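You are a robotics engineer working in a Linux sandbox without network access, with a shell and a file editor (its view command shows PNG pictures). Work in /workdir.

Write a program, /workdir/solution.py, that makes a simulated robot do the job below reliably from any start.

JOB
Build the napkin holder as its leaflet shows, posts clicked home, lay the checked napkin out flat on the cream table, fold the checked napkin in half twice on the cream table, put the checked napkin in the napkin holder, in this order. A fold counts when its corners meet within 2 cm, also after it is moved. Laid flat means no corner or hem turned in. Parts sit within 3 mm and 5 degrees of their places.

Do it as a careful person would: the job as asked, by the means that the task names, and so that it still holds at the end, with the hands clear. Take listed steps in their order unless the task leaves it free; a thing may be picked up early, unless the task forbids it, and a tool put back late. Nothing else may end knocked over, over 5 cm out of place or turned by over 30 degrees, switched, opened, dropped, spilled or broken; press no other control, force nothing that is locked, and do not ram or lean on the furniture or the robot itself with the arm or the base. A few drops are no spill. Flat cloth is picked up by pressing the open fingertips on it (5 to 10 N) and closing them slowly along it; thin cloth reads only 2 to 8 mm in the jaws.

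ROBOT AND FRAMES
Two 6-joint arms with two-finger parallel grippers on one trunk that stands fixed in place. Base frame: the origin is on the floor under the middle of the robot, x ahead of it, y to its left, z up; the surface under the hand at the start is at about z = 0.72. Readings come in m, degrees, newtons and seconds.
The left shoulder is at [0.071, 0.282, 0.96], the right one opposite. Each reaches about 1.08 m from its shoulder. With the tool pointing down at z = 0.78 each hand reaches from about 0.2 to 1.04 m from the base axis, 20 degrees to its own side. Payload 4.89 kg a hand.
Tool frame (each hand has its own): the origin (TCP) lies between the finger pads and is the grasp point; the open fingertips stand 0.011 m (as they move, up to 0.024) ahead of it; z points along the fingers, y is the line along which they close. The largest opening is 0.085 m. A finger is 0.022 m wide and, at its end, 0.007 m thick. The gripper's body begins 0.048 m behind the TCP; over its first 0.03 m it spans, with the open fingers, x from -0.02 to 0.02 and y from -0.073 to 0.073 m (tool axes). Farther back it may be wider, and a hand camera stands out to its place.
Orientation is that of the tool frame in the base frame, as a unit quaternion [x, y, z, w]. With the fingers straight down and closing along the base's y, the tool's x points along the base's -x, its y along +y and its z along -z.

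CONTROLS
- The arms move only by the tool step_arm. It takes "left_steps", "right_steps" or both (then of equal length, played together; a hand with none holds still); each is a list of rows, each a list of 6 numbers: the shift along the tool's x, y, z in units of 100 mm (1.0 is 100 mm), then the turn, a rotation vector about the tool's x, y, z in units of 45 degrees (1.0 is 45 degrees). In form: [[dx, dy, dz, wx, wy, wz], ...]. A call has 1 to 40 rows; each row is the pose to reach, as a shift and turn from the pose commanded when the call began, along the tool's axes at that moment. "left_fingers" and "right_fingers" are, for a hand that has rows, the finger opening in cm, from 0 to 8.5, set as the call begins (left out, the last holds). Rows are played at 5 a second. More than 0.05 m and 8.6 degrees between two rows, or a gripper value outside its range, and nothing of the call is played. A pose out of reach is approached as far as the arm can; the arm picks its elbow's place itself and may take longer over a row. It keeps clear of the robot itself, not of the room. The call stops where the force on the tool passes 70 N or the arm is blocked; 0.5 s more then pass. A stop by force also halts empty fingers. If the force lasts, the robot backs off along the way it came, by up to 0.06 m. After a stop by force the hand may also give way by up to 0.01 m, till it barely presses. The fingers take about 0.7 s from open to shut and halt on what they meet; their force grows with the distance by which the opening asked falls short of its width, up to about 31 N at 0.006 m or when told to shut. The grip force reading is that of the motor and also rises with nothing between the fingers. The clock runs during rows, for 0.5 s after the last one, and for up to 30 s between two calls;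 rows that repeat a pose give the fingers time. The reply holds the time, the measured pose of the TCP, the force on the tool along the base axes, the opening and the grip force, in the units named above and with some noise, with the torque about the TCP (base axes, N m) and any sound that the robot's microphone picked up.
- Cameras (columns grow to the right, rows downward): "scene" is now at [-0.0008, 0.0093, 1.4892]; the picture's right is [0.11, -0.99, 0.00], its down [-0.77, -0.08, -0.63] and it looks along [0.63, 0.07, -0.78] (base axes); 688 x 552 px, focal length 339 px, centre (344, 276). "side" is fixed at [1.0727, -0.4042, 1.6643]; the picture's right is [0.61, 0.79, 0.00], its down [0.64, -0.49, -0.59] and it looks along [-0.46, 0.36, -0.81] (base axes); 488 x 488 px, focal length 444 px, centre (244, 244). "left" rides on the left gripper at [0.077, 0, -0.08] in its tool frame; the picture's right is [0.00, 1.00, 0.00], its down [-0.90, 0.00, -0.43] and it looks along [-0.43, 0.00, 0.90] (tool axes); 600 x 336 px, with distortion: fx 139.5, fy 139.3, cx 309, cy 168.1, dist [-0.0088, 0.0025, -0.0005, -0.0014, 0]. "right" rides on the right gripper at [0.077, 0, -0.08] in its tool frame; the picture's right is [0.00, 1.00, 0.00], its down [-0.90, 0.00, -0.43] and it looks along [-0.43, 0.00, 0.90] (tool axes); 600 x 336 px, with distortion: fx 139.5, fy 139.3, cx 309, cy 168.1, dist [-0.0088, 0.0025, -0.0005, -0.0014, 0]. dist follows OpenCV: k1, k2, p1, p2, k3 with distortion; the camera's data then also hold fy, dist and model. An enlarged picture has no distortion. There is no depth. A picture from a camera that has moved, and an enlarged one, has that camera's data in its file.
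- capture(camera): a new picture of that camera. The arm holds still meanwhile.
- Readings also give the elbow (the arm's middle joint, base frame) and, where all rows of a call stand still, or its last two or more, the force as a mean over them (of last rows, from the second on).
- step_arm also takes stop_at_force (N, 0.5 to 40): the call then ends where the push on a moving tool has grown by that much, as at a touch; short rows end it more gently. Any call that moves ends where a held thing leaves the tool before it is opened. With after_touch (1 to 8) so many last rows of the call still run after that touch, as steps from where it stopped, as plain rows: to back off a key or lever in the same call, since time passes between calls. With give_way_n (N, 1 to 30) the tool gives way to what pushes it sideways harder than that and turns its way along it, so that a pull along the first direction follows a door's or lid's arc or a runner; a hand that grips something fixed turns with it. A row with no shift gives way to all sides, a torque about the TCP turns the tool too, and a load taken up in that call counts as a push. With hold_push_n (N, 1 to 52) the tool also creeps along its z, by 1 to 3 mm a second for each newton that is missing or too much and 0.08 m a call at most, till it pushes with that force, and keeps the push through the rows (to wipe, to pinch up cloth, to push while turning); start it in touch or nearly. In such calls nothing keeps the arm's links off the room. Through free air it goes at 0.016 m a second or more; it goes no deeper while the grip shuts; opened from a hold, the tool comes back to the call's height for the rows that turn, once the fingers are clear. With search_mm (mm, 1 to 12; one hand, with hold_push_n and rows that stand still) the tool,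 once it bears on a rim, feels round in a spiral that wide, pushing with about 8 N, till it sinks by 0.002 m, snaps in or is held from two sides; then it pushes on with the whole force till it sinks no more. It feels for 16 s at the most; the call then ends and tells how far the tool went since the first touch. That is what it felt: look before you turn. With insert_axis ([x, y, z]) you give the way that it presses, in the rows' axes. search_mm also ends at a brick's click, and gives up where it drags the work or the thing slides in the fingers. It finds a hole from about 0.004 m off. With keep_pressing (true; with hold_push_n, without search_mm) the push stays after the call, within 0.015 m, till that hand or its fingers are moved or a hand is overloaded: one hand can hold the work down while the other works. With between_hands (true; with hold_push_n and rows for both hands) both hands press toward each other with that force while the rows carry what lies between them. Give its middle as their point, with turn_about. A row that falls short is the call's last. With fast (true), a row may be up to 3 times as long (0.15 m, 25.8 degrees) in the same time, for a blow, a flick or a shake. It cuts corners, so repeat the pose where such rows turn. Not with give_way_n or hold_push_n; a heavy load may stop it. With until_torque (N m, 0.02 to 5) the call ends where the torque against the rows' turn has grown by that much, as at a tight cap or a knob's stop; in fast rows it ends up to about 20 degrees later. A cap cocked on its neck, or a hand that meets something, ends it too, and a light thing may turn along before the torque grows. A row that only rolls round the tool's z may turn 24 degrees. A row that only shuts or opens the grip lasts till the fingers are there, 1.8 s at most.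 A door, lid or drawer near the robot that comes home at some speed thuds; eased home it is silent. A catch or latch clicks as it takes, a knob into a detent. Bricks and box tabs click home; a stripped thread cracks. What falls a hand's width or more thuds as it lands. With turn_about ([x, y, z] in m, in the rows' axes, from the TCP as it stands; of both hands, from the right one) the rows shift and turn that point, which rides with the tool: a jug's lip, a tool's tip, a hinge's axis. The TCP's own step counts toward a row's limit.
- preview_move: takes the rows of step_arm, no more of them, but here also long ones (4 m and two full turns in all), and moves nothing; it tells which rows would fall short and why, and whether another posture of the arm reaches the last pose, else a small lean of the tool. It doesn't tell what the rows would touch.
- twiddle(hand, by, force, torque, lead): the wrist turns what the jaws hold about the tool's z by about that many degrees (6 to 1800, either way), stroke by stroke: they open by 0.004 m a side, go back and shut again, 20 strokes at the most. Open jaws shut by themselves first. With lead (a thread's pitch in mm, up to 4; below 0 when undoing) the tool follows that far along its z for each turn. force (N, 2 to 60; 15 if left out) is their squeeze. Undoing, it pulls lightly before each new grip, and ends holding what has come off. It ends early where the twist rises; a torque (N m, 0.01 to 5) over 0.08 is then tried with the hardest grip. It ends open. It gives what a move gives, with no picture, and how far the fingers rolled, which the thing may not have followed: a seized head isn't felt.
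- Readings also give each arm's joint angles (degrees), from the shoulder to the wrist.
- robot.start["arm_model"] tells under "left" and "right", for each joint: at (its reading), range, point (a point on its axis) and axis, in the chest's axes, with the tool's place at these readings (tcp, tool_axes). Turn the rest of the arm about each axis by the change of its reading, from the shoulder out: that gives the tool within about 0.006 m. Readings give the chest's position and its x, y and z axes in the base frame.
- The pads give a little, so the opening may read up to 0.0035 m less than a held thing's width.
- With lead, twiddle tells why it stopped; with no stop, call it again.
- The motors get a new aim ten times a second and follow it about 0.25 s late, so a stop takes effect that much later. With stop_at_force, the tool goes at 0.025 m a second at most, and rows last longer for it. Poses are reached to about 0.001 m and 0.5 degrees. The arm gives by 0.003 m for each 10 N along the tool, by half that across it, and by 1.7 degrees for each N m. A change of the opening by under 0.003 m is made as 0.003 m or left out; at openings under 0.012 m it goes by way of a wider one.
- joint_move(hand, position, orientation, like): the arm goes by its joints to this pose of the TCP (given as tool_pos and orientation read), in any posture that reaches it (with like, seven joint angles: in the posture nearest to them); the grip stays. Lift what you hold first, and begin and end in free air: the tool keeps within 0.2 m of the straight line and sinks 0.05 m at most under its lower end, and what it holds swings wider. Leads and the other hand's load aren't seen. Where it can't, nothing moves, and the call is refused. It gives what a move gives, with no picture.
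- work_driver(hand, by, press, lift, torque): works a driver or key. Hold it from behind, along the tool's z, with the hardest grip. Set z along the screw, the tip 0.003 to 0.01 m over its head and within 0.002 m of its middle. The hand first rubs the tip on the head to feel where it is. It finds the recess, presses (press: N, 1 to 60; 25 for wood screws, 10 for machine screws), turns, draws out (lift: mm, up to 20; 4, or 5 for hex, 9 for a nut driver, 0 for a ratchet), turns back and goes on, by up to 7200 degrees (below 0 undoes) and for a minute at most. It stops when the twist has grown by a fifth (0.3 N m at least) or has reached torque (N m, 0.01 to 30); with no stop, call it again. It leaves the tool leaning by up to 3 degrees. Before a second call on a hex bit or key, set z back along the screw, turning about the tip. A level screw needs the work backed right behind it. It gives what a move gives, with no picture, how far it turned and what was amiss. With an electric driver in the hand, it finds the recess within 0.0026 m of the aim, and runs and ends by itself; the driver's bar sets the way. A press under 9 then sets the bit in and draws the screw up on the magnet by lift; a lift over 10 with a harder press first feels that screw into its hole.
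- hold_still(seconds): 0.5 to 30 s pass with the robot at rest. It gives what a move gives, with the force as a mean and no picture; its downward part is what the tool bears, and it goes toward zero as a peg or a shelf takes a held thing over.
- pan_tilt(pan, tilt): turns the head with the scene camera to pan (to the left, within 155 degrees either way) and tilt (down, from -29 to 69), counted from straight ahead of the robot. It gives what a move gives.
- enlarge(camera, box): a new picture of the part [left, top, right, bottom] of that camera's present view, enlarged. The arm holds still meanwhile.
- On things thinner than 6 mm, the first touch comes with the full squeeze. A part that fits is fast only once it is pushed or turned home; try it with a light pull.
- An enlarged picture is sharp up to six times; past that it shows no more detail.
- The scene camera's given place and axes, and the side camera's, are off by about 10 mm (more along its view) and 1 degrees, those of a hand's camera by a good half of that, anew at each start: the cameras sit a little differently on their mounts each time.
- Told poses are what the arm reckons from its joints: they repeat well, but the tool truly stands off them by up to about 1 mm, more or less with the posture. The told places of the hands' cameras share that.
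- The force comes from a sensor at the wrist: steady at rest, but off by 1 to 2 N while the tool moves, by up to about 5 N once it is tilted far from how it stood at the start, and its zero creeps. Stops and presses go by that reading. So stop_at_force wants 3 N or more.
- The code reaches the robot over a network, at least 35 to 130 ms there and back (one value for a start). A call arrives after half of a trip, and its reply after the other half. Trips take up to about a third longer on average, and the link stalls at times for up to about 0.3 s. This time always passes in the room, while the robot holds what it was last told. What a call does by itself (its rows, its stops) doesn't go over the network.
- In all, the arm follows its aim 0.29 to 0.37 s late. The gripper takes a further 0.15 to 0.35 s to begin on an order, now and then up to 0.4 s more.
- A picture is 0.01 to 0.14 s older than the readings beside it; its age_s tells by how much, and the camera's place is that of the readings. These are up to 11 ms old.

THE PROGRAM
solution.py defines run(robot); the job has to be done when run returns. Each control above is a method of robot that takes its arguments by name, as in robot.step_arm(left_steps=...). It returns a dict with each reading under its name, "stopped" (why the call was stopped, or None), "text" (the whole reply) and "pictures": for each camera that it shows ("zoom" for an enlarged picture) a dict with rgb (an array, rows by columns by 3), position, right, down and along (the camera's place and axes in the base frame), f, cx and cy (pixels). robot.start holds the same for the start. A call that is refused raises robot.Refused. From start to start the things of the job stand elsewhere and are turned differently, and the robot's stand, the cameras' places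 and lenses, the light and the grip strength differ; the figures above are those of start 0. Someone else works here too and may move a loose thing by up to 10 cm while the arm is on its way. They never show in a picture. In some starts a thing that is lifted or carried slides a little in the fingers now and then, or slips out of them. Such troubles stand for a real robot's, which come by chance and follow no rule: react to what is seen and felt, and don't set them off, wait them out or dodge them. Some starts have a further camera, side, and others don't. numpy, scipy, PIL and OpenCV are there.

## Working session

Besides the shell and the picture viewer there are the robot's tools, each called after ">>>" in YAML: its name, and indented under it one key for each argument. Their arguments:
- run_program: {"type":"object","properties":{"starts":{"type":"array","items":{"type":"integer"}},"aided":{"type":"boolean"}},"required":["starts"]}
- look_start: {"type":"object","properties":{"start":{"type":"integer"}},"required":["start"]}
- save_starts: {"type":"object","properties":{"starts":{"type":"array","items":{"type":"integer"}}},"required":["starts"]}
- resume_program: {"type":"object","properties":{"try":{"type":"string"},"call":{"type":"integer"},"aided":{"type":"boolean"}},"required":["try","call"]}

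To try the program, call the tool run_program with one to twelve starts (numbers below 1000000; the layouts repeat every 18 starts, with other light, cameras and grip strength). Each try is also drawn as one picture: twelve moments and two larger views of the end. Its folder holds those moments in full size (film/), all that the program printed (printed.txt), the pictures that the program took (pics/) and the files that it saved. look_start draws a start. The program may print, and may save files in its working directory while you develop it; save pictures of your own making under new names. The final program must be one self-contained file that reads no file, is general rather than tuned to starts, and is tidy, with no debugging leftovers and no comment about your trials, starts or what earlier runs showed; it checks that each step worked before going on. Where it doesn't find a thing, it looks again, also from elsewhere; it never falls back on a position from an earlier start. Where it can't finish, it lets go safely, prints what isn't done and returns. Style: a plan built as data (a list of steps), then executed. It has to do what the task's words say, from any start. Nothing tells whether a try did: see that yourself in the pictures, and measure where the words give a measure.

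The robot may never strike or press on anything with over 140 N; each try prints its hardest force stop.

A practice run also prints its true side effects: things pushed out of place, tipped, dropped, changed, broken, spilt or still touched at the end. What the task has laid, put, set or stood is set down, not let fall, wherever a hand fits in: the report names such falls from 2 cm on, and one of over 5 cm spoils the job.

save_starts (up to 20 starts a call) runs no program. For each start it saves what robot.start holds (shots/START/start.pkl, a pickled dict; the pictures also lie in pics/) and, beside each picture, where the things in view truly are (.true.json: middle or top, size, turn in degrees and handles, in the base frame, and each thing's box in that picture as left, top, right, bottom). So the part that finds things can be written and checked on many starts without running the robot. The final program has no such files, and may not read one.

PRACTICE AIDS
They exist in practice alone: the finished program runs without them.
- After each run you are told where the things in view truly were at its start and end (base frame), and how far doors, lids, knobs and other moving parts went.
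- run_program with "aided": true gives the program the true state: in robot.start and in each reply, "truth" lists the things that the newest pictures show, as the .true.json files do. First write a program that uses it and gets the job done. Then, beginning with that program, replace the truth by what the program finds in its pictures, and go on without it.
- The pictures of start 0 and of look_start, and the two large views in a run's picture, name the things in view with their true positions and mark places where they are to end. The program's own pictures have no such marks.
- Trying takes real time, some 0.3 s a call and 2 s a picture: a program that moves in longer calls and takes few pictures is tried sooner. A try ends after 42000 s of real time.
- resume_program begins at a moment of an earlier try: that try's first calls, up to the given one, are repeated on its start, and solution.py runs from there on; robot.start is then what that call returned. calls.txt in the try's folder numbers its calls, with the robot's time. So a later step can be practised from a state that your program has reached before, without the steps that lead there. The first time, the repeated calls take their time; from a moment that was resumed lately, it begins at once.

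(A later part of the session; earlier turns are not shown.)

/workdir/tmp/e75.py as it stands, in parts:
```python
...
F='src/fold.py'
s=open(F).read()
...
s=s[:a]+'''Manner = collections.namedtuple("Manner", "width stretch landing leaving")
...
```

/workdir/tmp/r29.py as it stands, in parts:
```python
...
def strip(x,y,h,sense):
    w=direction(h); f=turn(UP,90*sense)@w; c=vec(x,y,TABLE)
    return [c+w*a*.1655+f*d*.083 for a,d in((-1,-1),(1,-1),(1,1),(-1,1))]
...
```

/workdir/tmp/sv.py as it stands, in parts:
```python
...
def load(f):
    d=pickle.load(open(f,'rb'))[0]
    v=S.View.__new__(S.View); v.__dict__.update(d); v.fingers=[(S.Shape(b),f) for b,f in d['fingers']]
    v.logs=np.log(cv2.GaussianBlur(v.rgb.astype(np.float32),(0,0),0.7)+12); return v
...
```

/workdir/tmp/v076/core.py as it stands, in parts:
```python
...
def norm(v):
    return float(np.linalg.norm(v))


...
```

```bash
cd /workdir; python3 rs.py 076 v | cut -c1-300; for d in runs/076_*; do echo == $d; grep -E "STEP (lay|fold|bring|put)|FINISHED|TROUBLE|cloth .* box=0.(1|2)[0-9]+x|pinch|DEBUGFAIL|share" $d/log.txt | awk '/STEP fold the napkin in half [0-9]/{p=1} /STEP lay/{p=0} p' | cut -c7-170; done
```

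```text
32 c:44 t:46>43/0 bd:88>91/33 dd:98>98/11 c! c:33 c:33 c! c! c! c:43 c! c! c! c
33 c:30 t:46 t:44 bd~:94>99/8 c! c! c:24>24/0 c:45 t:45 db~:83>85/57 dd~:86 dd~:96>99/19
34 c:36 t:47>45/0 bd:95>98/13 c! c! c! c:30 c:30 t:52>51/0 db! bb:74>76/85 dd
35 c:39 t:47 db~! bb~! db~:79 dd~:92>90/41 dd~:96>96/22 dd~:75 dd~:91>95/36 dd~:93>94/23 dd~:79>80/68 dd~:97>101/12
36 c:39 c:42 t:45>45/0 db:99>100/7 c:46 t:58>56/0 dd:98>98/11
37 c:38>39/0 t:48>46/0 db! bb:88>91/28 dd:100 c:39 t:50>46/0 c:30 t:45>47/0 bd! bb! c
38 c:33 t:47>45/0 bd:70>71/92 dd:97>98/18 dd:100>99/13 c:45 t:51>53/0 bd:94>97/22 dd
39 c:30 c:30 c! c:38 t:52>52/0 c:36 t:43 c:25 c:43 t:36 t:32 c:18 c:30 t:37 t
40 c:22 c:44 t:49 db! bb~:47>42/0 db:88>94/20 dd:98>100/8 c:55 t:47 db:97>98/11
41 c:36 t:43>42/0 db:95>100/7 c:52 t:46>44/0 bd:81>86/30 dd:95>99/8
42 c:35 t:49 bd~:90>95/33 dd:100>100/10 c:65 t:49>48/0 bd:72>77/88 dd:91>94/40 dd:98>98/12
43 c:37 c:34 c:54 t:50>51/0 bd:72>72/98 dd:86>87/44 dd:90>96/41 dd:98>100/9
('<.8', '', 'dd', '') 3 fail 0 after [91, 92, 97] bestgap [12, 27, 35]
('<.8', '', 'dd', 'scr') 4 fail 1 after [86, 91, 97] bestgap [18, 40, 44]
('<.93', '', 'dd', '') 3 fail 0 after [86, 96, 96] bestgap [17, 22, 66]
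('<.93', '', 'dd', 'scr') 4 fail 0 after [90, 95, 98, 100] bestgap [8, 9, 11, 34]
('good', '', 'dd', '') 3 fail 0 after [75, 79, 93] bestgap [23, 68, 89]
('good', '', 'dd', 'scr') 6 fail 1 after [98, 98, 98, 100, 100] bestgap [7, 8, 9, 10, 12]
('tri', '', 'bb', '') 2 fail 1 after [47] bestgap [1000]
('tri', '', 'bb', 'scr') 3 fail 1 after [74, 88] bestgap [28, 85]
('tri', '', 'bd', '') 5 fail 1 after [79, 83, 90, 94] bestgap [8, 33, 57, 70]
('tri', '', 'bd', 'scr') 15 fail 4 after [70, 72, 72, 81, 88, 88, 94, 95, 95, 97, 99] bestgap [7, 7, 11, 13, 17, 20, 30, 33, 88, 92, 94]
('tri', '', 'dd', 'scr') 1 fail 0 after [98] bestgap [11]
== runs/076_start132
STEP fold the napkin in half 1765
pinch [(0.002, 25.4), (0.002, 19.1)]
STEP bring the holder near 1981
STEP fold the napkin in half again 2018
pinch [(0.0024, 25.7), (0.0024, 22.7)]
STEP put the napkin in the holder 2162
pinch [(0.0027, 26.1), (0.0024, 25.6)]
cloth 82 #534 a=0.264 box=0.174x0.172 open=0.26 top=0.756  d=[4, 21, 30, 10, 25, 13] z=[13, 14, 13, 13]
FINISHED 2366
TROUBLE once more
== runs/076_start133
STEP fold the napkin in half 1546
pinch [(0.0016, 37.7), (0.002, 23.2)]
STEP bring the holder near 1739
STEP fold the napkin in half again 1782
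pinch [(0.0016, 29.2), (0.0024, 34.8)]
STEP put the napkin in the holder 1954
pinch [(0.002, 41.5), (0.0024, 41.9)]
cloth 88 #536 a=0.273 box=0.185x0.175 open=0.27 top=0.747  d=[11, 5, 24, 31, 9, 22] z=[13, 17, 13, 13]
FINISHED 2108
TROUBLE once more
== runs/076_start134
STEP fold the napkin in half 1468
pinch [(0.0016, 41.5), (0.0016, 42.1)]
STEP bring the holder near 1658
STEP fold the napkin in half again 1696
pinch [(0.0023, 24.8), (0.0023, 41.4)]
STEP put the napkin in the holder 1892
pinch [(0.002, 41.9), (0.002, 42.2)]
cloth 86 #528 a=0.262 box=0.176x0.171 open=0.26 top=0.762  d=[23, 2, 17, 6, 21, 19] z=[13, 13, 13, 16]
FINISHED 2052
TROUBLE once more
== runs/076_start135
STEP fold the napkin in half 3626
pinch [(0.0015, 39.1), (0.0015, 39.0)]
STEP bring the holder near 3777
STEP fold the napkin in half again 3809
pinch [(0.0015, 33.1), (0.002, 22.1)]
STEP put the napkin in the holder 3939
pinch [(0.0015, 38.7), (0.0015, 39.0)]
cloth 96 #902 a=0.331 box=0.291x0.187 open=0.31 top=0.795  d=[13, 234, 127, 124, 241, 118] z=[22, 13, 58, 48]
TROUBLE the napkin does not lie neatly in the holder
== runs/076_start136
STEP fold the napkin in half 1549
pinch [(0.002, 25.8), (0.002, 17.4)]
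STEP bring the holder near 1747
STEP fold the napkin in half again 1827
pinch [(0.002, 18.9), (0.0029, 19.0)]
STEP put the napkin in the holder 1950
pinch [(0.002, 26.0), (0.0023, 25.9)]
cloth 87 #536 a=0.292 box=0.201x0.183 open=0.29 top=0.763  d=[3, 79, 10, 73, 79, 74] z=[41, 38, 15, 15]
FINISHED 2149
TROUBLE once more
STEP fold the napkin in half 2939
pinch [(0.002, 19.3), (0.002, 22.6)]
STEP bring the holder near 3118
STEP fold the napkin in half again 3206
pinch [(0.0023, 18.9), (0.0029, 24.6)]
STEP put the napkin in the holder 3370
pinch [(0.0029, 25.9), (0.0023, 26.2)]
cloth 104 #773 a=0.260 box=0.170x0.170 open=0.26 top=0.756  d=[5, 15, 10, 6, 16, 8] z=[17, 14, 14, 17]
FINISHED 3539
== runs/076_start137
STEP fold the napkin in half 1715
pinch [(0.0019, 17.8), (0.0015, 20.2)]
STEP bring the holder near 1931
STEP fold the napkin in half again 2002
pinch [(0.0028, 21.7), (0.0019, 21.3)]
STEP put the napkin in the holder 2142
pinch [(0.0025, 30.8), (0.0015, 31.1)]
cloth 82 #531 a=0.284 box=0.196x0.194 open=0.28 top=0.768  d=[9, 125, 5, 125, 121, 129] z=[18, 13, 44, 48]
TROUBLE the napkin does not lie neatly in the holder
== runs/076_start138
STEP fold the napkin in half 2195
pinch [(0.0021, 25.3), (0.0021, 27.0)]
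STEP bring the holder near 2369
STEP fold the napkin in half again 2440
pinch [(0.0021, 27.0), (0.0025, 20.4)]
STEP put the napkin in the holder 2583
pinch [(0.0025, 27.3), (0.0032, 26.9)]
cloth 101 #675 a=0.258 box=0.172x0.169 open=0.26 top=0.755  d=[25, 25, 6, 4, 6, 24] z=[14, 35, 13, 13]
FINISHED 2774
TROUBLE once more
== runs/076_start139
== runs/076_start140
STEP fold the napkin in half 2029
pinch [(0.0019, 24.5), (0.0019, 21.3)]
STEP bring the holder near 2222
STEP fold the napkin in half again 2257
pinch [(0.0019, 23.9), (0.0019, 23.5)]
STEP put the napkin in the holder 2389
pinch [(0.0019, 24.0), (0.0019, 24.1)]
cloth 79 #559 a=0.290 box=0.196x0.191 open=0.27 top=0.792  d=[14, 122, 52, 135, 120, 135] z=[13, 26, 13, 13]
TROUBLE the napkin does not lie neatly in the holder
STEP fold the napkin in half 3275
pinch [(0.0019, 23.3), (0.0019, 23.1)]
STEP bring the holder near 3455
STEP fold the napkin in half again 3490
pinch [(0.0017, 24.0), (0.0017, 24.2)]
STEP put the napkin in the holder 3640
pinch [(0.0017, 23.7), (0.0017, 23.7)]
cloth 92 #758 a=0.313 box=0.231x0.201 open=0.29 top=0.799 CUT d=[1, 149, 58, 141, 150, 140] z=[13, 14, 38, 15]
cloth 93 #760 a=0.310 box=0.237x0.197 open=0.29 top=0.799  d=[1, 149, 58, 141, 150, 140] z=[13, 14, 38, 15]
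TROUBLE the napkin does not lie neatly in the holder
== runs/076_start141
STEP fold the napkin in half 1534
pinch [(0.0017, 27.8), (0.0021, 23.4)]
STEP bring the holder near 1740
STEP fold the napkin in half again 1807
pinch [(0.0027, 27.5), (0.0021, 20.2)]
STEP put the napkin in the holder 1971
pinch [(0.0027, 28.1), (0.0021, 27.5)]
cloth 86 #546 a=0.261 box=0.172x0.169 open=0.25 top=0.75  d=[4, 10, 12, 5, 12, 7] z=[17, 13, 13, 18]
FINISHED 2128
TROUBLE once more
STEP fold the napkin in half 3257
pinch [(0.0021, 27.3), (0.0021, 24.7)]
STEP bring the holder near 3448
STEP fold the napkin in half again 3482
pinch [(0.0027, 19.8), (0.0027, 22.3)]
STEP put the napkin in the holder 3624
pinch [(0.0027, 27.7), (0.0027, 27.9)]
cloth 103 #843 a=0.263 box=0.172x0.172 open=0.26 top=0.749  d=[7, 15, 17, 5, 18, 6] z=[13, 17, 29, 13]
FINISHED 3806
== runs/076_start142
STEP fold the napkin in half 1620
pinch [(0.0021, 23.3), (0.0021, 23.0)]
STEP bring the holder near 1797
STEP fold the napkin in half again 1806
pinch [(0.0029, 16.3), (0.0029, 22.3)]
STEP put the napkin in the holder 1956
pinch [(0.0029, 22.9), (0.0031, 22.8)]
cloth 78 #495 a=0.257 box=0.170x0.169 open=0.26 top=0.752  d=[4, 7, 7, 16, 10, 13] z=[13, 15, 21, 23]
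FINISHED 2127
TROUBLE once more
STEP fold the napkin in half 3507
pinch [(0.0021, 23.1), (0.0021, 18.9)]
STEP bring the holder near 3663
STEP fold the napkin in half again 3672
pinch [(0.0021, 22.7), (0.0023, 22.5)]
STEP put the napkin in the holder 3807
pinch [(0.0029, 22.8), (0.0029, 23.1)]
cloth 95 #795 a=0.252 box=0.170x0.168 open=0.26 top=0.748  d=[6, 9, 9, 17, 14, 12] z=[13, 18, 26, 23]
FINISHED 3994
== runs/076_start143
STEP fold the napkin in half 2860
pinch [(0.0019, 22.7), (0.0019, 20.4)]
STEP bring the holder near 3054
STEP fold the napkin in half again 3126
pinch [(0.0019, 23.9), (0.0029, 37.0)]
STEP put the napkin in the holder 3285
pinch [(0.0019, 36.6), (0.0024, 36.6)]
cloth 92 #717 a=0.277 box=0.187x0.186 open=0.27 top=0.77  d=[62, 23, 96, 12, 84, 74] z=[22, 20, 13, 24]
FINISHED 3477
```

```bash
cd /workdir && cat tmp/fs.py; for d in runs/076_*; do echo == $d; grep -E "STEP (lay|fold|bring|put)|>> (shut|hang|down|loose|in) o|cloth .* box=|>> plan|span" $d/log.txt | awk '/STEP fold the napkin in half [0-9]/{p=1} /STEP lay/{p=0} p' | cut -c7-200 | sed -E 's/\[\[.*\]\] d/ d/; s/tool.*//; s/^(shut|hang|down|loose|in) o [0-9.]+ /\1/' | uniq | awk '/STEP fold the napkin in half again/{q=1} /STEP fold the napkin in half [0-9]/{q=0} q || /^cloth/' | tr '\n' ';' | sed 's/STEP/\nSTEP/g; s/, /,/g' ; echo; done
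```

```text
"corner places through fold 2 and stow, relative to the held line; layers ordered"
import sys,re,glob,numpy as np,pickle
for run in sys.argv[1:]:
  for d in sorted(glob.glob(f'runs/{run}*')):
    on=False; P={}; seen=set()
    for l in open(d+'/log.txt'):
        if l.startswith('#'):
            for h,v in re.findall(r'\| ([lr]) (\[[^\]]*\])',l): P[h]=np.array(eval(v))
            n=l.split()[0]; continue
        l=l[6:].strip()
        if l.startswith('STEP'):
            on=re.search('half again|put the',l); seen=set()
            if on: print(d[5:],on[0])
        if not on: continue
        m=re.match(r'(\w+) o \S+ (\[\[.*?\]\])',l)
        if m and m[1] not in seen and m[1]!='tent': seen.add(m[1]); tag=m[1]; c=np.array(eval(m[2]))
        elif l.startswith('cloth'):
            k=int(l.split()[1]); t=pickle.load(open(f'{d}/d{k:03d}_state.pk','rb'))['truth']; tag=f'c{k}'; c=(np.array(t['own_corners'])-(0,0,.72))*1000
        else: continue
        if np.ptp(c[:,:2],axis=0).max()>200: o=c.mean(0)*(1,1,0)
        elif tag[0]=='c': o=c.mean(0)*(1,1,0)
        else: o=(P['l']+P['r'])*500*(1,1,0)
        print(f'   {tag:5s}{n:5s}',' '.join('(%4d %4d %3d)'%tuple(np.round(x-o)) for x in c))
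== runs/076_start132
cloth 78 #476 a=0.512 box=0.338x0.170 open=0.5 top=0.731  d=[4,333,4,333,334,332] z=[1,1,5,1];
STEP fold the napkin in half again 2018;plan 0.55 spin -1 way 0 35;shut d [3,300,4,303,301,302] ;span 0.123 0.127;hang d [8,29,19,10,24,15] ;hang d [9,31,17,12,26,18] ;down d [4,18,18,14,20,17] ;loose d [4,18,18,14,20,17] ;
STEP put the napkin in the holder 2162;plan (np.float64(0.09),1,1);shut d [5,14,18,13,18,15] ;hang d [10,24,28,10,22,15] ;in d [4,21,30,10,25,13] ;cloth 82 #534 a=0.264 box=0.174x0.172 open=0.26 top=0.756  d=[4,21,30,10,25,13] z=[13,14,13,13];
== runs/076_start133
cloth 84 #478 a=0.515 box=0.340x0.168 open=0.5 top=0.73  d=[11,335,2,327,325,337] z=[1,4,7,7];
STEP fold the napkin in half again 1782;plan 1.29 spin 0 way 0 20;shut d [11,296,5,293,288,301] ;span 0.125 0.125;hang d [22,33,19,35,17,43] ;hang d [20,32,19,35,18,43] ;down d [10,5,20,28,9,19] ;loose d [10,4,20,28,9,19] ;
STEP put the napkin in the holder 1954;plan (np.float64(0.0),0,0);shut d [10,4,20,28,9,19] ;hang d [31,37,20,35,16,45] ;in d [10,5,24,31,8,22] ;in d [9,5,24,31,8,23] ;cloth 88 #536 a=0.273 box=0.185x0.175 open=0.27 top=0.747  d=[11,5,24,31,9,22] z=[13,17,13,13];
== runs/076_start134
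cloth 82 #470 a=0.515 box=0.338x0.169 open=0.5 top=0.73  d=[3,329,4,335,331,333] z=[2,3,5,4];
STEP fold the napkin in half again 1696;plan 0.53 spin -1 way 0 35;shut d [2,299,4,305,301,303] ;span 0.125 0.126;hang d [24,12,31,10,35,24] ;hang d [24,16,31,10,36,24] ;down d [23,2,19,8,24,19] ;loose d [23,2,20,7,24,20] ;
STEP put the napkin in the holder 1892;plan (np.float64(0.06),0,0);shut d [23,2,20,7,24,20] ;hang d [25,11,28,9,33,22] ;in d [23,2,17,6,21,19] ;cloth 86 #528 a=0.262 box=0.176x0.171 open=0.26 top=0.762  d=[23,2,17,6,21,19] z=[13,13,13,16];
== runs/076_start135
cloth 92 #844 a=0.505 box=0.339x0.169 open=0.51 top=0.737  d=[319,19,334,5,335,318] z=[13,11,3,8];
STEP fold the napkin in half again 3809;plan 0.47 spin 0 way 0 35;shut d [292,24,312,5,314,291] ;span 0.122 0.127;hang d [35,172,153,150,198,152] ;down d [24,187,74,159,211,137] ;loose d [24,187,74,159,211,137] ;
STEP put the napkin in the holder 3939;plan (np.float64(0.01),-1,-1);shut d [25,187,74,159,211,136] ;hang d [28,239,100,172,254,164] ;in d [13,229,130,120,236,113] ;in d [13,229,130,118,236,112] ;cloth 96 #902 a=0.331 box=0.291x0.187 open=0.31 top=0.795  d=[13,234,127,124,241,118] z=[22,13,58,48];
== runs/076_start136
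cloth 81 #458 a=0.515 box=0.336x0.169 open=0.51 top=0.731  d=[334,10,327,4,324,337] z=[1,1,1,1];
STEP fold the napkin in half again 1827;plan 0.83 spin -1 way 0 35;shut d [316,16,299,3,301,314] ;span 0.126 0.13;hang d [11,59,36,47,55,56] ;hang d [11,59,38,47,55,57] ;down d [30,100,33,61,79,88] ;loose d [29,89,17,61,67,87] ;
STEP put the napkin in the holder 1950;plan (np.float64(0.24),0,0);shut d [29,89,16,63,67,88] ;hang d [2,82,4,80,83,78] ;in d [3,79,10,73,79,74] ;cloth 87 #536 a=0.292 box=0.201x0.183 open=0.29 top=0.763  d=[3,79,10,73,79,74] z=[41,38,15,15];cloth 99 #703 a=0.515 box=0.338x0.170 open=0.5 top=0.733  d=[334,6,327,6,329,332] z=[1,1,1,1];cloth 100 #715 a=0.514 box=0.341x0.168 open=0.5 top=0.733  d=[333,4,327,6,329,331] z=[1,1,1,1];
STEP fold the napkin in half again 3206;plan 0.91 spin -1 way 0 35;shut d [304,4,298,5,300,302] ;span 0.124 0.129;hang d [17,11,28,13,26,24] ;hang d [17,11,28,13,25,25] ;down d [7,14,14,3,17,7] ;loose d [7,14,15,2,17,7] ;
STEP put the napkin in the holder 3370;plan (np.float64(0.43),0,0);shut d [7,15,15,4,18,8] ;hang d [12,9,16,12,18,16] ;in d [5,15,9,7,16,8] ;cloth 104 #773 a=0.260 box=0.170x0.170 open=0.26 top=0.756  d=[5,15,10,6,16,8] z=[17,14,14,17];
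== runs/076_start137
cloth 76 #456 a=0.509 box=0.342x0.168 open=0.49 top=0.733  d=[331,12,331,9,339,322] z=[1,7,4,2];
STEP fold the napkin in half again 2002;plan 0.9 spin -2 way 0 35;shut d [303,22,318,4,323,299] ;span 0.121 0.125;hang d [24,78,14,93,93,82] ;hang d [20,78,14,93,92,81] ;down d [5,95,14,96,92,99] ;loose d [5,95,14,96,92,99] ;
STEP put the napkin in the holder 2142;plan (np.float64(0.22),-1,-1);shut d [5,95,14,96,92,99] ;hang d [25,161,14,171,179,154] ;in d [9,124,5,125,121,128] ;cloth 82 #531 a=0.284 box=0.196x0.194 open=0.28 top=0.768  d=[9,125,5,125,121,129] z=[18,13,44,48];
== runs/076_start138
cloth 95 #600 a=0.514 box=0.339x0.169 open=0.51 top=0.74  d=[26,323,5,335,340,318] z=[1,20,2,1];
STEP fold the napkin in half again 2440;plan 0.58 spin 0 way 0 35;shut d [26,290,4,302,306,286] ;span 0.125 0.129;hang d [35,47,15,9,15,35] ;hang d [36,47,15,9,14,35] ;down d [26,21,6,14,12,21] ;loose d [26,21,7,14,13,21] ;
STEP put the napkin in the holder 2583;plan (np.float64(0.12),-3,-3);shut d [26,22,6,12,12,22] ;hang d [31,37,11,6,6,27] ;in d [25,26,7,4,6,24] ;cloth 101 #675 a=0.258 box=0.172x0.169 open=0.26 top=0.755  d=[25,25,6,4,6,24] z=[14,35,13,13];
== runs/076_start139

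== runs/076_start140
cloth 75 #502 a=0.510 box=0.342x0.168 open=0.5 top=0.736  d=[330,12,330,5,332,328] z=[5,12,1,1];
STEP fold the napkin in half again 2257;plan 0.58 spin 0 way 0 35;shut d [297,14,310,10,303,304] ;span 0.126 0.13;hang d [18,99,94,95,97,111] ;hang d [17,99,94,96,96,111] ;down d [16,133,86,90,120,100] ;loose d [16,133,86,89,119,100] ;
STEP put the napkin in the holder 2389;plan (np.float64(0.12),0,0);shut d [16,133,86,89,119,100] ;hang d [25,137,11,135,126,147] ;in d [13,121,52,135,120,135] ;cloth 79 #559 a=0.290 box=0.196x0.191 open=0.27 top=0.792  d=[14,122,52,135,120,135] z=[13,26,13,13];cloth 88 #700 a=0.517 box=0.339x0.170 open=0.5 top=0.739  d=[329,6,324,4,326,327] z=[19,2,1,17];
STEP fold the napkin in half again 3490;plan 0.6 spin 1 way 0 35;shut d [301,5,296,3,298,299] ;span 0.126 0.129;hang d [7,85,108,137,89,139] ;hang d [8,85,108,137,90,139] ;down d [5,110,91,150,105,155] ;loose d [5,109,91,150,104,155] ;
STEP put the napkin in the holder 3640;plan (np.float64(0.13),0,0);shut d [5,109,91,150,104,155] ;hang d [6,129,88,171,132,171] ;in d [1,154,65,140,154,140] ;cloth 92 #758 a=0.313 box=0.231x0.201 open=0.29 top=0.799 CUT d=[1,149,58,141,150,140] z=[13,14,38,15];cloth 93 #760 a=0.310 box=0.237x0.197 open=0.29 top=0.799  d=[1,149,58,141,150,140] z=[13,14,38,15];
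== runs/076_start141
cloth 80 #472 a=0.519 box=0.338x0.169 open=0.5 top=0.731  d=[334,2,332,2,334,332] z=[6,7,8,6];
STEP fold the napkin in half again 1807;plan 1.05 spin -1 way 0 35;shut d [303,3,300,2,302,301] ;span 0.128 0.13;hang d [19,8,24,4,25,19] ;down d [5,10,10,5,13,3] ;loose d [5,10,10,5,13,3] ;
STEP put the napkin in the holder 1971;plan (np.float64(0.59),0,0);shut d [5,11,10,5,14,3] ;hang d [17,3,18,7,17,18] ;in d [4,10,12,5,12,6] ;cloth 86 #546 a=0.261 box=0.172x0.169 open=0.25 top=0.75  d=[4,10,12,5,12,7] z=[17,13,13,18];cloth 99 #785 a=0.512 box=0.337x0.168 open=0.5 top=0.733  d=[332,15,325,2,325,332] z=[2,1,13,3];
STEP fold the napkin in half again 3482;plan 1.06 spin 1 way 0 35;shut d [304,14,296,2,297,303] ;span 0.124 0.126;hang d [15,15,33,8,27,22] ;hang d [14,15,32,8,26,21] ;down d [9,15,19,5,19,12] ;loose d [9,15,19,5,19,12] ;
STEP put the napkin in the holder 3624;plan (np.float64(0.59),1,1);shut d [8,16,16,4,16,11] ;hang d [12,13,23,10,23,14] ;in d [7,15,16,6,18,8] ;cloth 103 #843 a=0.263 box=0.172x0.172 open=0.26 top=0.749  d=[7,15,17,5,18,6] z=[13,17,29,13];
== runs/076_start142
cloth 75 #452 a=0.509 box=0.336x0.169 open=0.5 top=0.735  d=[4,330,11,335,332,333] z=[4,1,6,15];
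STEP fold the napkin in half again 1806;plan 0.63 spin -1 way 0 35;shut d [4,301,10,304,301,304] ;span 0.125 0.127;hang d [8,29,3,38,35,32] ;hang d [8,29,2,37,35,31] ;down d [5,9,6,14,9,13] ;loose d [5,9,6,14,9,13] ;
STEP put the napkin in the holder 1956;plan (np.float64(0.0),0,0);shut d [5,9,9,17,9,15] ;hang d [7,32,2,38,36,34] ;in d [4,7,7,16,10,13] ;cloth 78 #495 a=0.257 box=0.170x0.169 open=0.26 top=0.752  d=[4,7,7,16,10,13] z=[13,15,21,23];cloth 92 #752 a=0.510 box=0.338x0.169 open=0.5 top=0.745  d=[9,329,28,327,327,330] z=[10,1,17,25];
STEP fold the napkin in half again 3672;plan 0.63 spin -1 way 0 35;shut d [11,299,28,297,296,300] ;shut d [11,299,27,297,296,300] ;span 0.121 0.124;hang d [9,33,24,39,38,32] ;hang d [9,33,24,39,39,31] ;down d [8,28,28,30,31,23] ;loose d [8,27,28,30,31,23] ;
STEP put the napkin in the holder 3807;plan (np.float64(0.0),0,0);shut d [8,31,28,29,34,23] ;hang d [6,39,26,39,44,34] ;in d [6,9,9,17,14,11] ;cloth 95 #795 a=0.252 box=0.170x0.168 open=0.26 top=0.748  d=[6,9,9,17,14,12] z=[13,18,26,23];
== runs/076_start143
cloth 86 #642 a=0.519 box=0.340x0.171 open=0.51 top=0.733  d=[9,329,10,332,332,329] z=[3,11,11,1];
STEP fold the napkin in half again 3126;plan 0.57 spin 1 way 0 35;shut d [9,297,11,301,301,297] ;span 0.126 0.128;hang d [6,42,17,23,39,27] ;hang d [6,43,17,24,40,28] ;down d [7,20,18,2,19,8] ;loose d [7,20,18,2,19,8] ;
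STEP put the napkin in the holder 3285;plan (np.float64(0.1),1,1);shut d [7,20,18,1,19,8] ;hang d [108,21,89,8,97,100] ;in d [62,23,95,12,83,74] ;cloth 92 #717 a=0.277 box=0.187x0.186 open=0.27 top=0.77  d=[62,23,96,12,84,74] z=[22,20,13,24];
```

```bash
cd /workdir && cat > tmp/f2p.py <<'EOF'
"sheet of the fold-2 pictures: f2p.py out tagregex RUN_start..."
import sys,re,glob,cv2,numpy as np
rows=[]
for d in sys.argv[3:]:
    d='runs/'+d; st=None; n=0; spans=[]
    for l in open(d+'/log.txt'):
        if l.startswith('#'): n=int(l.split()[0][1:])
        elif 'STEP' in l:
            if st is not None and 'put the' not in l: spans.append((st,n)); st=None
            if 'half again' in l: st=n
    if st is not None: spans.append((st,n))
    for a,b in spans:
        fs=[f for f in sorted(glob.glob(d+'/s*.jpg'),key=lambda f:int(re.search(r'/s(\d+)',f)[1])) if a<int(re.search(r'/s(\d+)',f)[1])<=b]
        fs=[fs[int(k)] for k in sys.argv[2].split(',') if int(k)<len(fs)]
        ims=[]
        for f in fs:
            im=cv2.imread(f); im=cv2.resize(im,(400,int(400*im.shape[0]/im.shape[1])))
            cv2.putText(im,d[-3:]+' '+f.split('/')[-1][:-4],(3,16),0,0.55,(0,0,255),2); ims.append(im)
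        rows.append(np.hstack(ims))
w=max(r.shape[1] for r in rows)
cv2.imwrite(f'tmp/{sys.argv[1]}.png',np.vstack([np.pad(r,((0,0),(0,w-r.shape[1]),(0,0))) for r in rows]))
EOF
python3 tmp/f2p.py a 0,1,2,3 076_start135 076_start137 076_start140 && python3 tmp/f2p.py b 0,1,2,3 076_start136 076_start141
```

```text
(no output)
```

View /workdir/tmp/a.png

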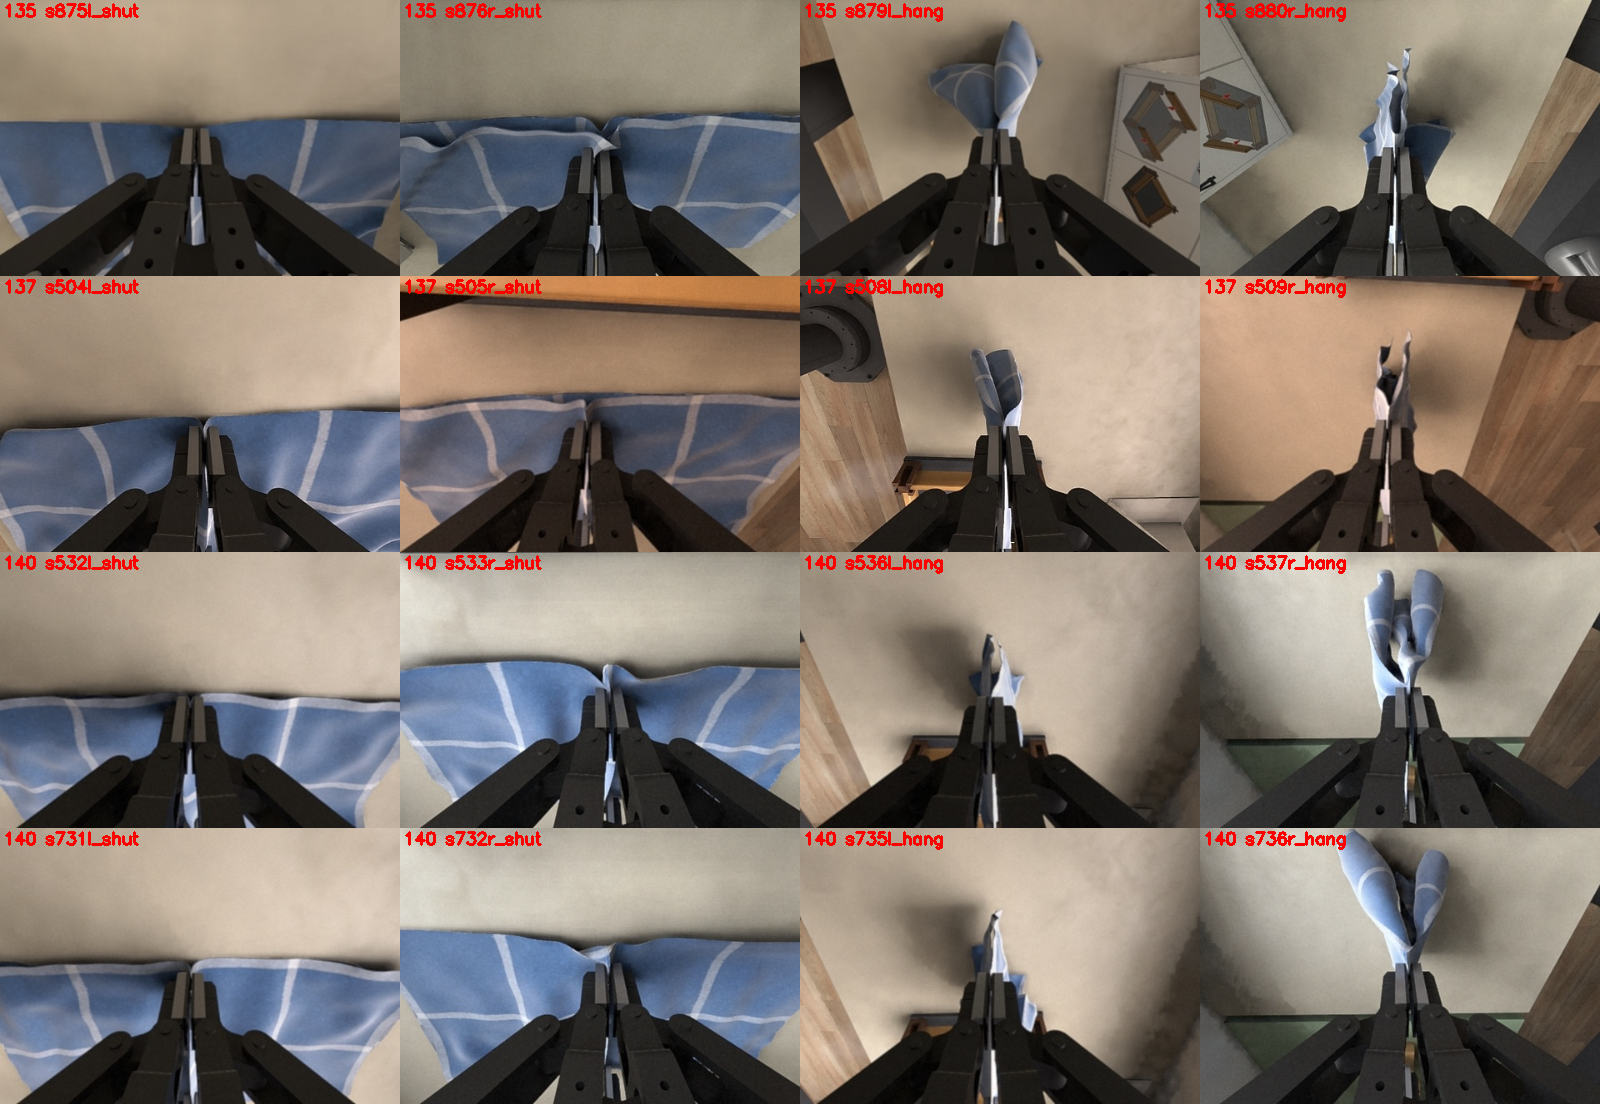

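View /workdir/tmp/b.png

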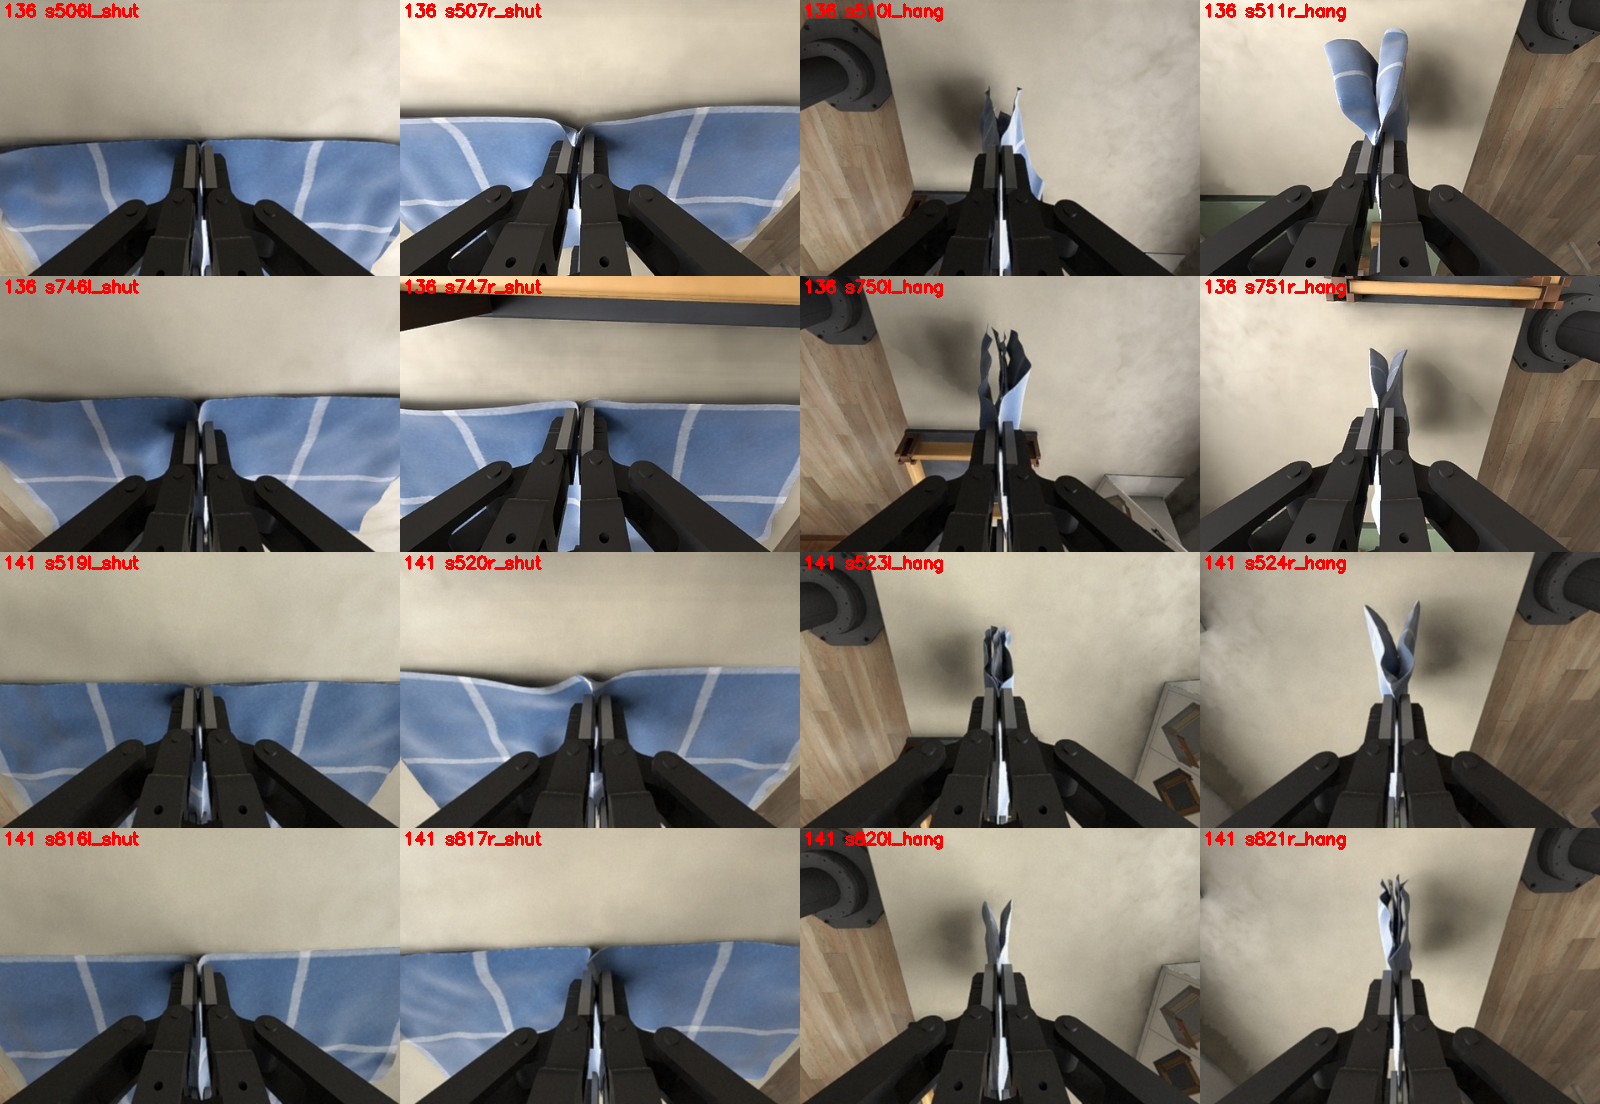

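```bash
cd /workdir && cat > tmp/f2d.py <<'EOF'
"fold-2 pinch details"
import sys,re,glob,numpy as np,pickle
for run in sys.argv[1:]:
  for d in sorted(glob.glob(f'runs/{run}*')):
    on=False
    for l in open(d+'/log.txt'):
        if l.startswith('#'):
            if on and 'hold_push' in l: last=l
            continue
        l=l[6:].strip()
        if l.startswith('cloth') and not on: k=int(l.split()[1])
        if l.startswith('STEP'): on='half again' in l; cen=[]; weak=''
        if not on: continue
        if l.startswith('fold'): tools=eval(l[5:])
        if l.startswith('centred'): cen.append((None if l.split()[2]=='None' else round(1000*float(l.split()[2]),1),float(l.split()[3])))
        if l.startswith('pinch'): pin=eval(l[6:])
        if l.startswith('weak'): weak+='w'
        m=re.match(r'shut o \S+ (\[\[.*?\]\])',l)
        if m:
            on=False
            s=pickle.load(open(f'{d}/d{k:03d}_state.pk','rb')); c0=np.array(s['truth']['own_corners'])*1000; c1=np.array(eval(m[1])); hem=s['more']['hems'][0]
            A=np.linalg.norm(c0[0]-c0[1])>200; pairs=((0,1),(3,2)) if A else ((1,2),(0,3))
            P={h:np.array(eval(v))*1000 for h,v in re.findall(r'\| ([lr]) (\[[^\]]*\])',last)}; O=dict(re.findall(r'\| ([lr]) .*? o=(\S+ g=\S+)',last)); F=dict(re.findall(r'\| ([lr]) .*? F(\[.*?\])',last))
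            o=0 if hem[1]>0 else 1; p=np.array(tools[o][1])*1000
            print(d[-3:],'A' if A else 'B','open',tools[o][0],'tilt',tools[o][3],tools[1-o][3],'edge-p',[int(round((c0[list(q)].mean(0)[:2]-p)@hem[:2])) for q in pairs],
                  'moves',[[int(round((c1[i]-c0[i])[0])) for i in q] for q in pairs],'o',pin[o][0],pin[1-o][0],weak,'cen',cen[o],cen[1-o],O['lr'[o]],F['lr'[o]])
EOF
python3 tmp/f2d.py 076
```

```text
132 B open r tilt 8 0 edge-p [22, 20] moves [[17, -16], [17, -13]] o 0.0024 0.0024  cen (1.1, -0.42) (2.1, -0.42) 0.0077 g=2.4 [1.5, 0.6, 13.9]
133 B open r tilt 8 0 edge-p [20, 20] moves [[26, -13], [25, -10]] o 0.0024 0.0016  cen (1.0, -0.61) (2.3, -0.61) 0.0068 g=0.1 [-0.3, 0.7, 14.5]
134 B open l tilt 8 0 edge-p [22, 20] moves [[-15, 15], [-15, 15]] o 0.0023 0.0023  cen (-2.3, 0.46) (-2.1, 0.46) 0.0082 g=0.0 [-0.8, -0.1, 14.8]
135 A open r tilt 8 0 edge-p [20, 24] moves [[17, -10], [18, -4]] o 0.002 0.0015  cen (2.0, -0.72) (3.6, -0.72) 0.0085 g=2.1 [-2.3, 0.7, 14.8]
136 A open l tilt 0 8 edge-p [9, 8] moves [[10, -8], [15, -13]] o 0.002 0.0029  cen (0.7, -0.37) (2.9, -0.37) 0.0084 g=2.7 [-1.8, 0.6, 14.8]
136 A open l tilt 8 0 edge-p [20, 24] moves [[15, -14], [15, -14]] o 0.0023 0.0029  cen (0.3, -0.42) (5.7, -0.42) 0.0081 g=2.2 [0.8, -0.3, 14.9]
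137 A open r tilt 8 0 edge-p [24, 21] moves [[15, -14], [10, -3]] o 0.0019 0.0028  cen (0.3, -0.34) (0.7, -0.34) 0.0071 g=0.0 [0.6, 2.7, 13.5]
138 B open r tilt 8 0 edge-p [18, 18] moves [[19, -14], [20, -13]] o 0.0025 0.0021  cen (8.0, -0.59) (4.5, -0.59) 0.0068 g=0.1 [-0.5, 2.4, 14.8]
140 A open l tilt 0 8 edge-p [11, 10] moves [[-17, 16], [-8, 12]] o 0.0019 0.0019  cen (-3.7, 0.38) (-3.8, 0.38) 0.0067 g=2.1 [-1.5, -1.3, 14.1]
140 A open l tilt 0 8 edge-p [12, 8] moves [[-13, 15], [-13, 15]] o 0.0017 0.0017  cen (-3.7, 0.43) (-3.2, 0.43) 0.0079 g=2.7 [-1.1, -1.6, 14.3]
141 A open l tilt 0 8 edge-p [10, 10] moves [[16, -15], [16, -16]] o 0.0027 0.0021  cen (2.6, -0.68) (2.4, -0.68) 0.0071 g=2.1 [-0.2, -1.1, 13.3]
141 A open r tilt 8 0 edge-p [18, 16] moves [[-13, 15], [-14, 15]] o 0.0027 0.0027  cen (-0.7, 0.36) (-2.0, 0.36) 0.008 g=1.8 [-1.1, 0.3, 14.4]
142 B open r tilt 0 8 edge-p [15, 14] moves [[-14, 15], [-16, 15]] o 0.0029 0.0029  cen (-1.5, 0.25) (-2.8, 0.25) 0.0047 g=4.7 [-2.4, 0.2, 14.4]
142 B open r tilt 8 0 edge-p [8, 21] moves [[-14, 16], [-15, 16]] o 0.0023 0.0021  cen (-2.0, 0.38) (-2.0, 0.38) 0.0068 g=2.9 [0.6, 1.6, 14.9]
143 B open l tilt 0 8 edge-p [10, 10] moves [[18, -14], [17, -14]] o 0.0019 0.0029  cen (4.8, -0.45) (3.8, -0.45) 0.0079 g=1.8 [-1.2, 1.1, 13.9]
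```

```bash
cd /workdir && cat > tmp/f2e.py <<'EOF'
"fold-2 pinch call details for the open-side hand"
import sys,re,glob,numpy as np,pickle
for run in sys.argv[1:]:
  for d in sorted(glob.glob(f'runs/{run}*')):
    on=False
    for l in open(d+'/log.txt'):
        if l.startswith('#'):
            if on and 'step_arm' in l and (L or 'hold_push' in l): L.append(l)
            continue
        l=l[6:].strip()
        if l.startswith('cloth') and not on: k=int(l.split()[1])
        if l.startswith('STEP'): on='half again' in l; L=[]
        if on and l.startswith('span'):
            on=False
            s=pickle.load(open(f'{d}/d{k:03d}_state.pk','rb')); h='l' if s['more']['hems'][0][1]>0 else 'r'
            out=[]
            for x in L:
                m=re.search(r'\| '+h+r' (\[.*?\]) F(\[.*?\]) o=(\S+) g=(\S+)',x)
                if m: out.append('z%.1f F%.1f o%.1f g%.0f'%(eval(m[1])[2]*1000-720,eval(m[2])[2],float(m[3])*1000,float(m[4])))
            print(d[-3:],' | '.join(out))
EOF
python3 tmp/f2e.py 076; sed -n 1,244p src/core.py | grep -n "def follow" -A62
```

```text
132 z25.1 F12.4 o38.8 g2 | z26.8 F13.9 o7.7 g2 | z28.0 F0.7 o6.8 g0 | z28.0 F0.8 o2.4 g23 | z213.3 F-0.4 o2.4 g22 | z212.9 F0.1 o2.4 g22
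133 z25.5 F13.5 o38.4 g2 | z27.3 F14.5 o6.8 g0 | z29.2 F-0.5 o7.2 g0 | z29.4 F-0.4 o2.4 g35 | z213.9 F-0.9 o2.4 g34 | z214.0 F-0.6 o2.4 g34
134 z24.7 F13.0 o37.4 g2 | z26.1 F14.8 o8.2 g0 | z28.5 F-0.6 o8.2 g1 | z28.7 F-0.1 o2.3 g25 | z212.7 F-1.1 o2.0 g41 | z212.5 F-0.6 o2.0 g42
135 z25.0 F12.2 o38.5 g2 | z26.7 F14.8 o8.5 g2 | z28.9 F0.4 o8.0 g0 | z29.0 F0.4 o2.0 g22 | z214.1 F0.1 o2.0 g22 | z214.2 F-0.1 o2.0 g22
136 z24.4 F13.8 o38.9 g2 | z26.1 F14.8 o8.4 g3 | z26.9 F-0.6 o7.2 g0 | z27.0 F-0.8 o2.0 g19 | z211.8 F-0.8 o2.0 g19 | z212.1 F-0.7 o2.0 g19
136 z25.1 F14.0 o39.1 g3 | z27.1 F14.9 o8.1 g2 | z27.4 F0.7 o7.5 g0 | z27.7 F0.2 o2.3 g19 | z212.6 F-1.0 o2.3 g20 | z212.7 F-0.7 o2.3 g19
137 z25.3 F14.5 o38.7 g2 | z26.1 F13.5 o7.1 g0 | z26.8 F2.6 o7.1 g0 | z26.7 F2.5 o1.9 g21 | z212.5 F-0.4 o1.9 g22 | z212.7 F-0.7 o1.9 g22
138 z25.4 F13.8 o38.4 g1 | z27.0 F14.8 o6.8 g0 | z27.8 F-0.4 o7.6 g0 | z28.0 F0.1 o2.5 g20 | z212.8 F-0.6 o2.5 g21 | z213.1 F-0.3 o2.5 g21
140 z25.0 F12.8 o38.4 g1 | z26.6 F14.1 o6.7 g2 | z28.1 F0.2 o6.0 g0 | z28.1 F0.0 o1.9 g24 | z212.3 F-0.7 o1.9 g24 | z212.9 F-0.1 o1.9 g24
140 z24.7 F14.0 o38.9 g3 | z26.7 F14.3 o7.9 g3 | z28.9 F-0.1 o6.7 g0 | z34.9 F-0.6 o6.7 g0 | z35.0 F-0.7 o1.7 g24 | z211.6 F-0.5 o1.7 g24 | z212.2 F-0.6 o1.7 g24
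141 z24.4 F12.9 o38.0 g1 | z26.0 F13.3 o7.1 g2 | z26.5 F1.2 o6.3 g0 | z26.6 F0.6 o2.7 g28 | z211.3 F-0.3 o2.7 g28 | z212.4 F0.2 o2.7 g27
141 z23.8 F13.2 o38.4 g2 | z25.3 F14.4 o8.0 g2 | z26.0 F0.4 o7.1 g0 | z26.2 F-0.1 o2.7 g22 | z213.2 F-1.1 o2.7 g22 | z212.7 F-0.5 o2.7 g22
142 z24.5 F14.2 o38.7 g2 | z25.7 F14.4 o4.7 g5 | z26.5 F0.2 o3.6 g5 | z26.5 F0.2 o2.9 g22 | z211.7 F0.3 o2.9 g23 | z212.1 F-0.1 o2.9 g23
142 z25.5 F14.0 o38.0 g2 | z26.6 F14.9 o6.8 g3 | z27.5 F0.9 o5.7 g0 | z27.7 F1.2 o2.3 g22 | z213.3 F-0.2 o2.3 g23 | z213.4 F0.2 o2.3 g23
143 z24.3 F13.3 o38.4 g1 | z26.1 F13.9 o7.9 g2 | z26.6 F0.1 o7.6 g0 | z26.8 F0.4 o1.9 g24 | z211.9 F-0.2 o1.9 g25 | z211.8 F-0.4 o1.9 g24
209:    def follow(self, paths, speed=0.24, fingers=None, rest=0, **options):
210-        """Move along straight pieces at `speed` (m/s); `fingers` is an opening in m."""
211-        rows = self.rows(paths, speed)
212-        rows = {hand: frames + frames[-1:] * rest for hand, frames in rows.items()}
213-        origin = {hand: self.tool(hand) for hand in paths}
214-        for first in range(0, len(next(iter(rows.values()))), 40):
215-            arguments = dict(options)
216-            for hand, frames in rows.items():
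217-                steps = [np.linalg.inv(origin[hand]) @ frame for frame in frames[first:first + 40]]
218-                arguments[hand + "_steps"] = [
219-                    np.r_[s[:3, 3] * 10, Rotation.from_matrix(s[:3, :3]).as_rotvec() * 4 / np.pi].tolist()
220-                    for s in steps]
221-                origin[hand] = origin[hand] @ steps[-1]
222-                if fingers is not None:
223-                    arguments[hand + "_fingers"] = 100 * float(fingers)
224-            reply = self.call("step_arm", **arguments)
225-            # Cloth that only brushes off a finger ends a call too; the opening tells afterwards what is still held.
226-            parted = re.search(r"row (\d+).*left the tool", reply["stopped"] or "")
227-            if parted:
228-                return self.follow({hand: frames[first + int(parted[1]) - 1:] for hand, frames in rows.items()}, speed, fingers, **options)
229-            if reply["stopped"]:
230-                break
231-        return reply
232-
233-    def move(self, hand, *stops, **options):
234-        return self.follow({hand: stops}, **options)
235-
236-    def nudge(self, hand, shift, **options):
237-        return self.move(hand, shifted(self.tool(hand), shift), **options)
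238-
239-    def stay(self, hands, rows=2, fingers=None, **options):
240-        for hand in [hands] if isinstance(hands, str) else hands:
241-            options[hand + "_steps"] = [[0.0] * 6] * rows
242-            if fingers is not None:
243-                options[hand + "_fingers"] = 100 * float(fingers)
244-        return self.call("step_arm", **options)
```

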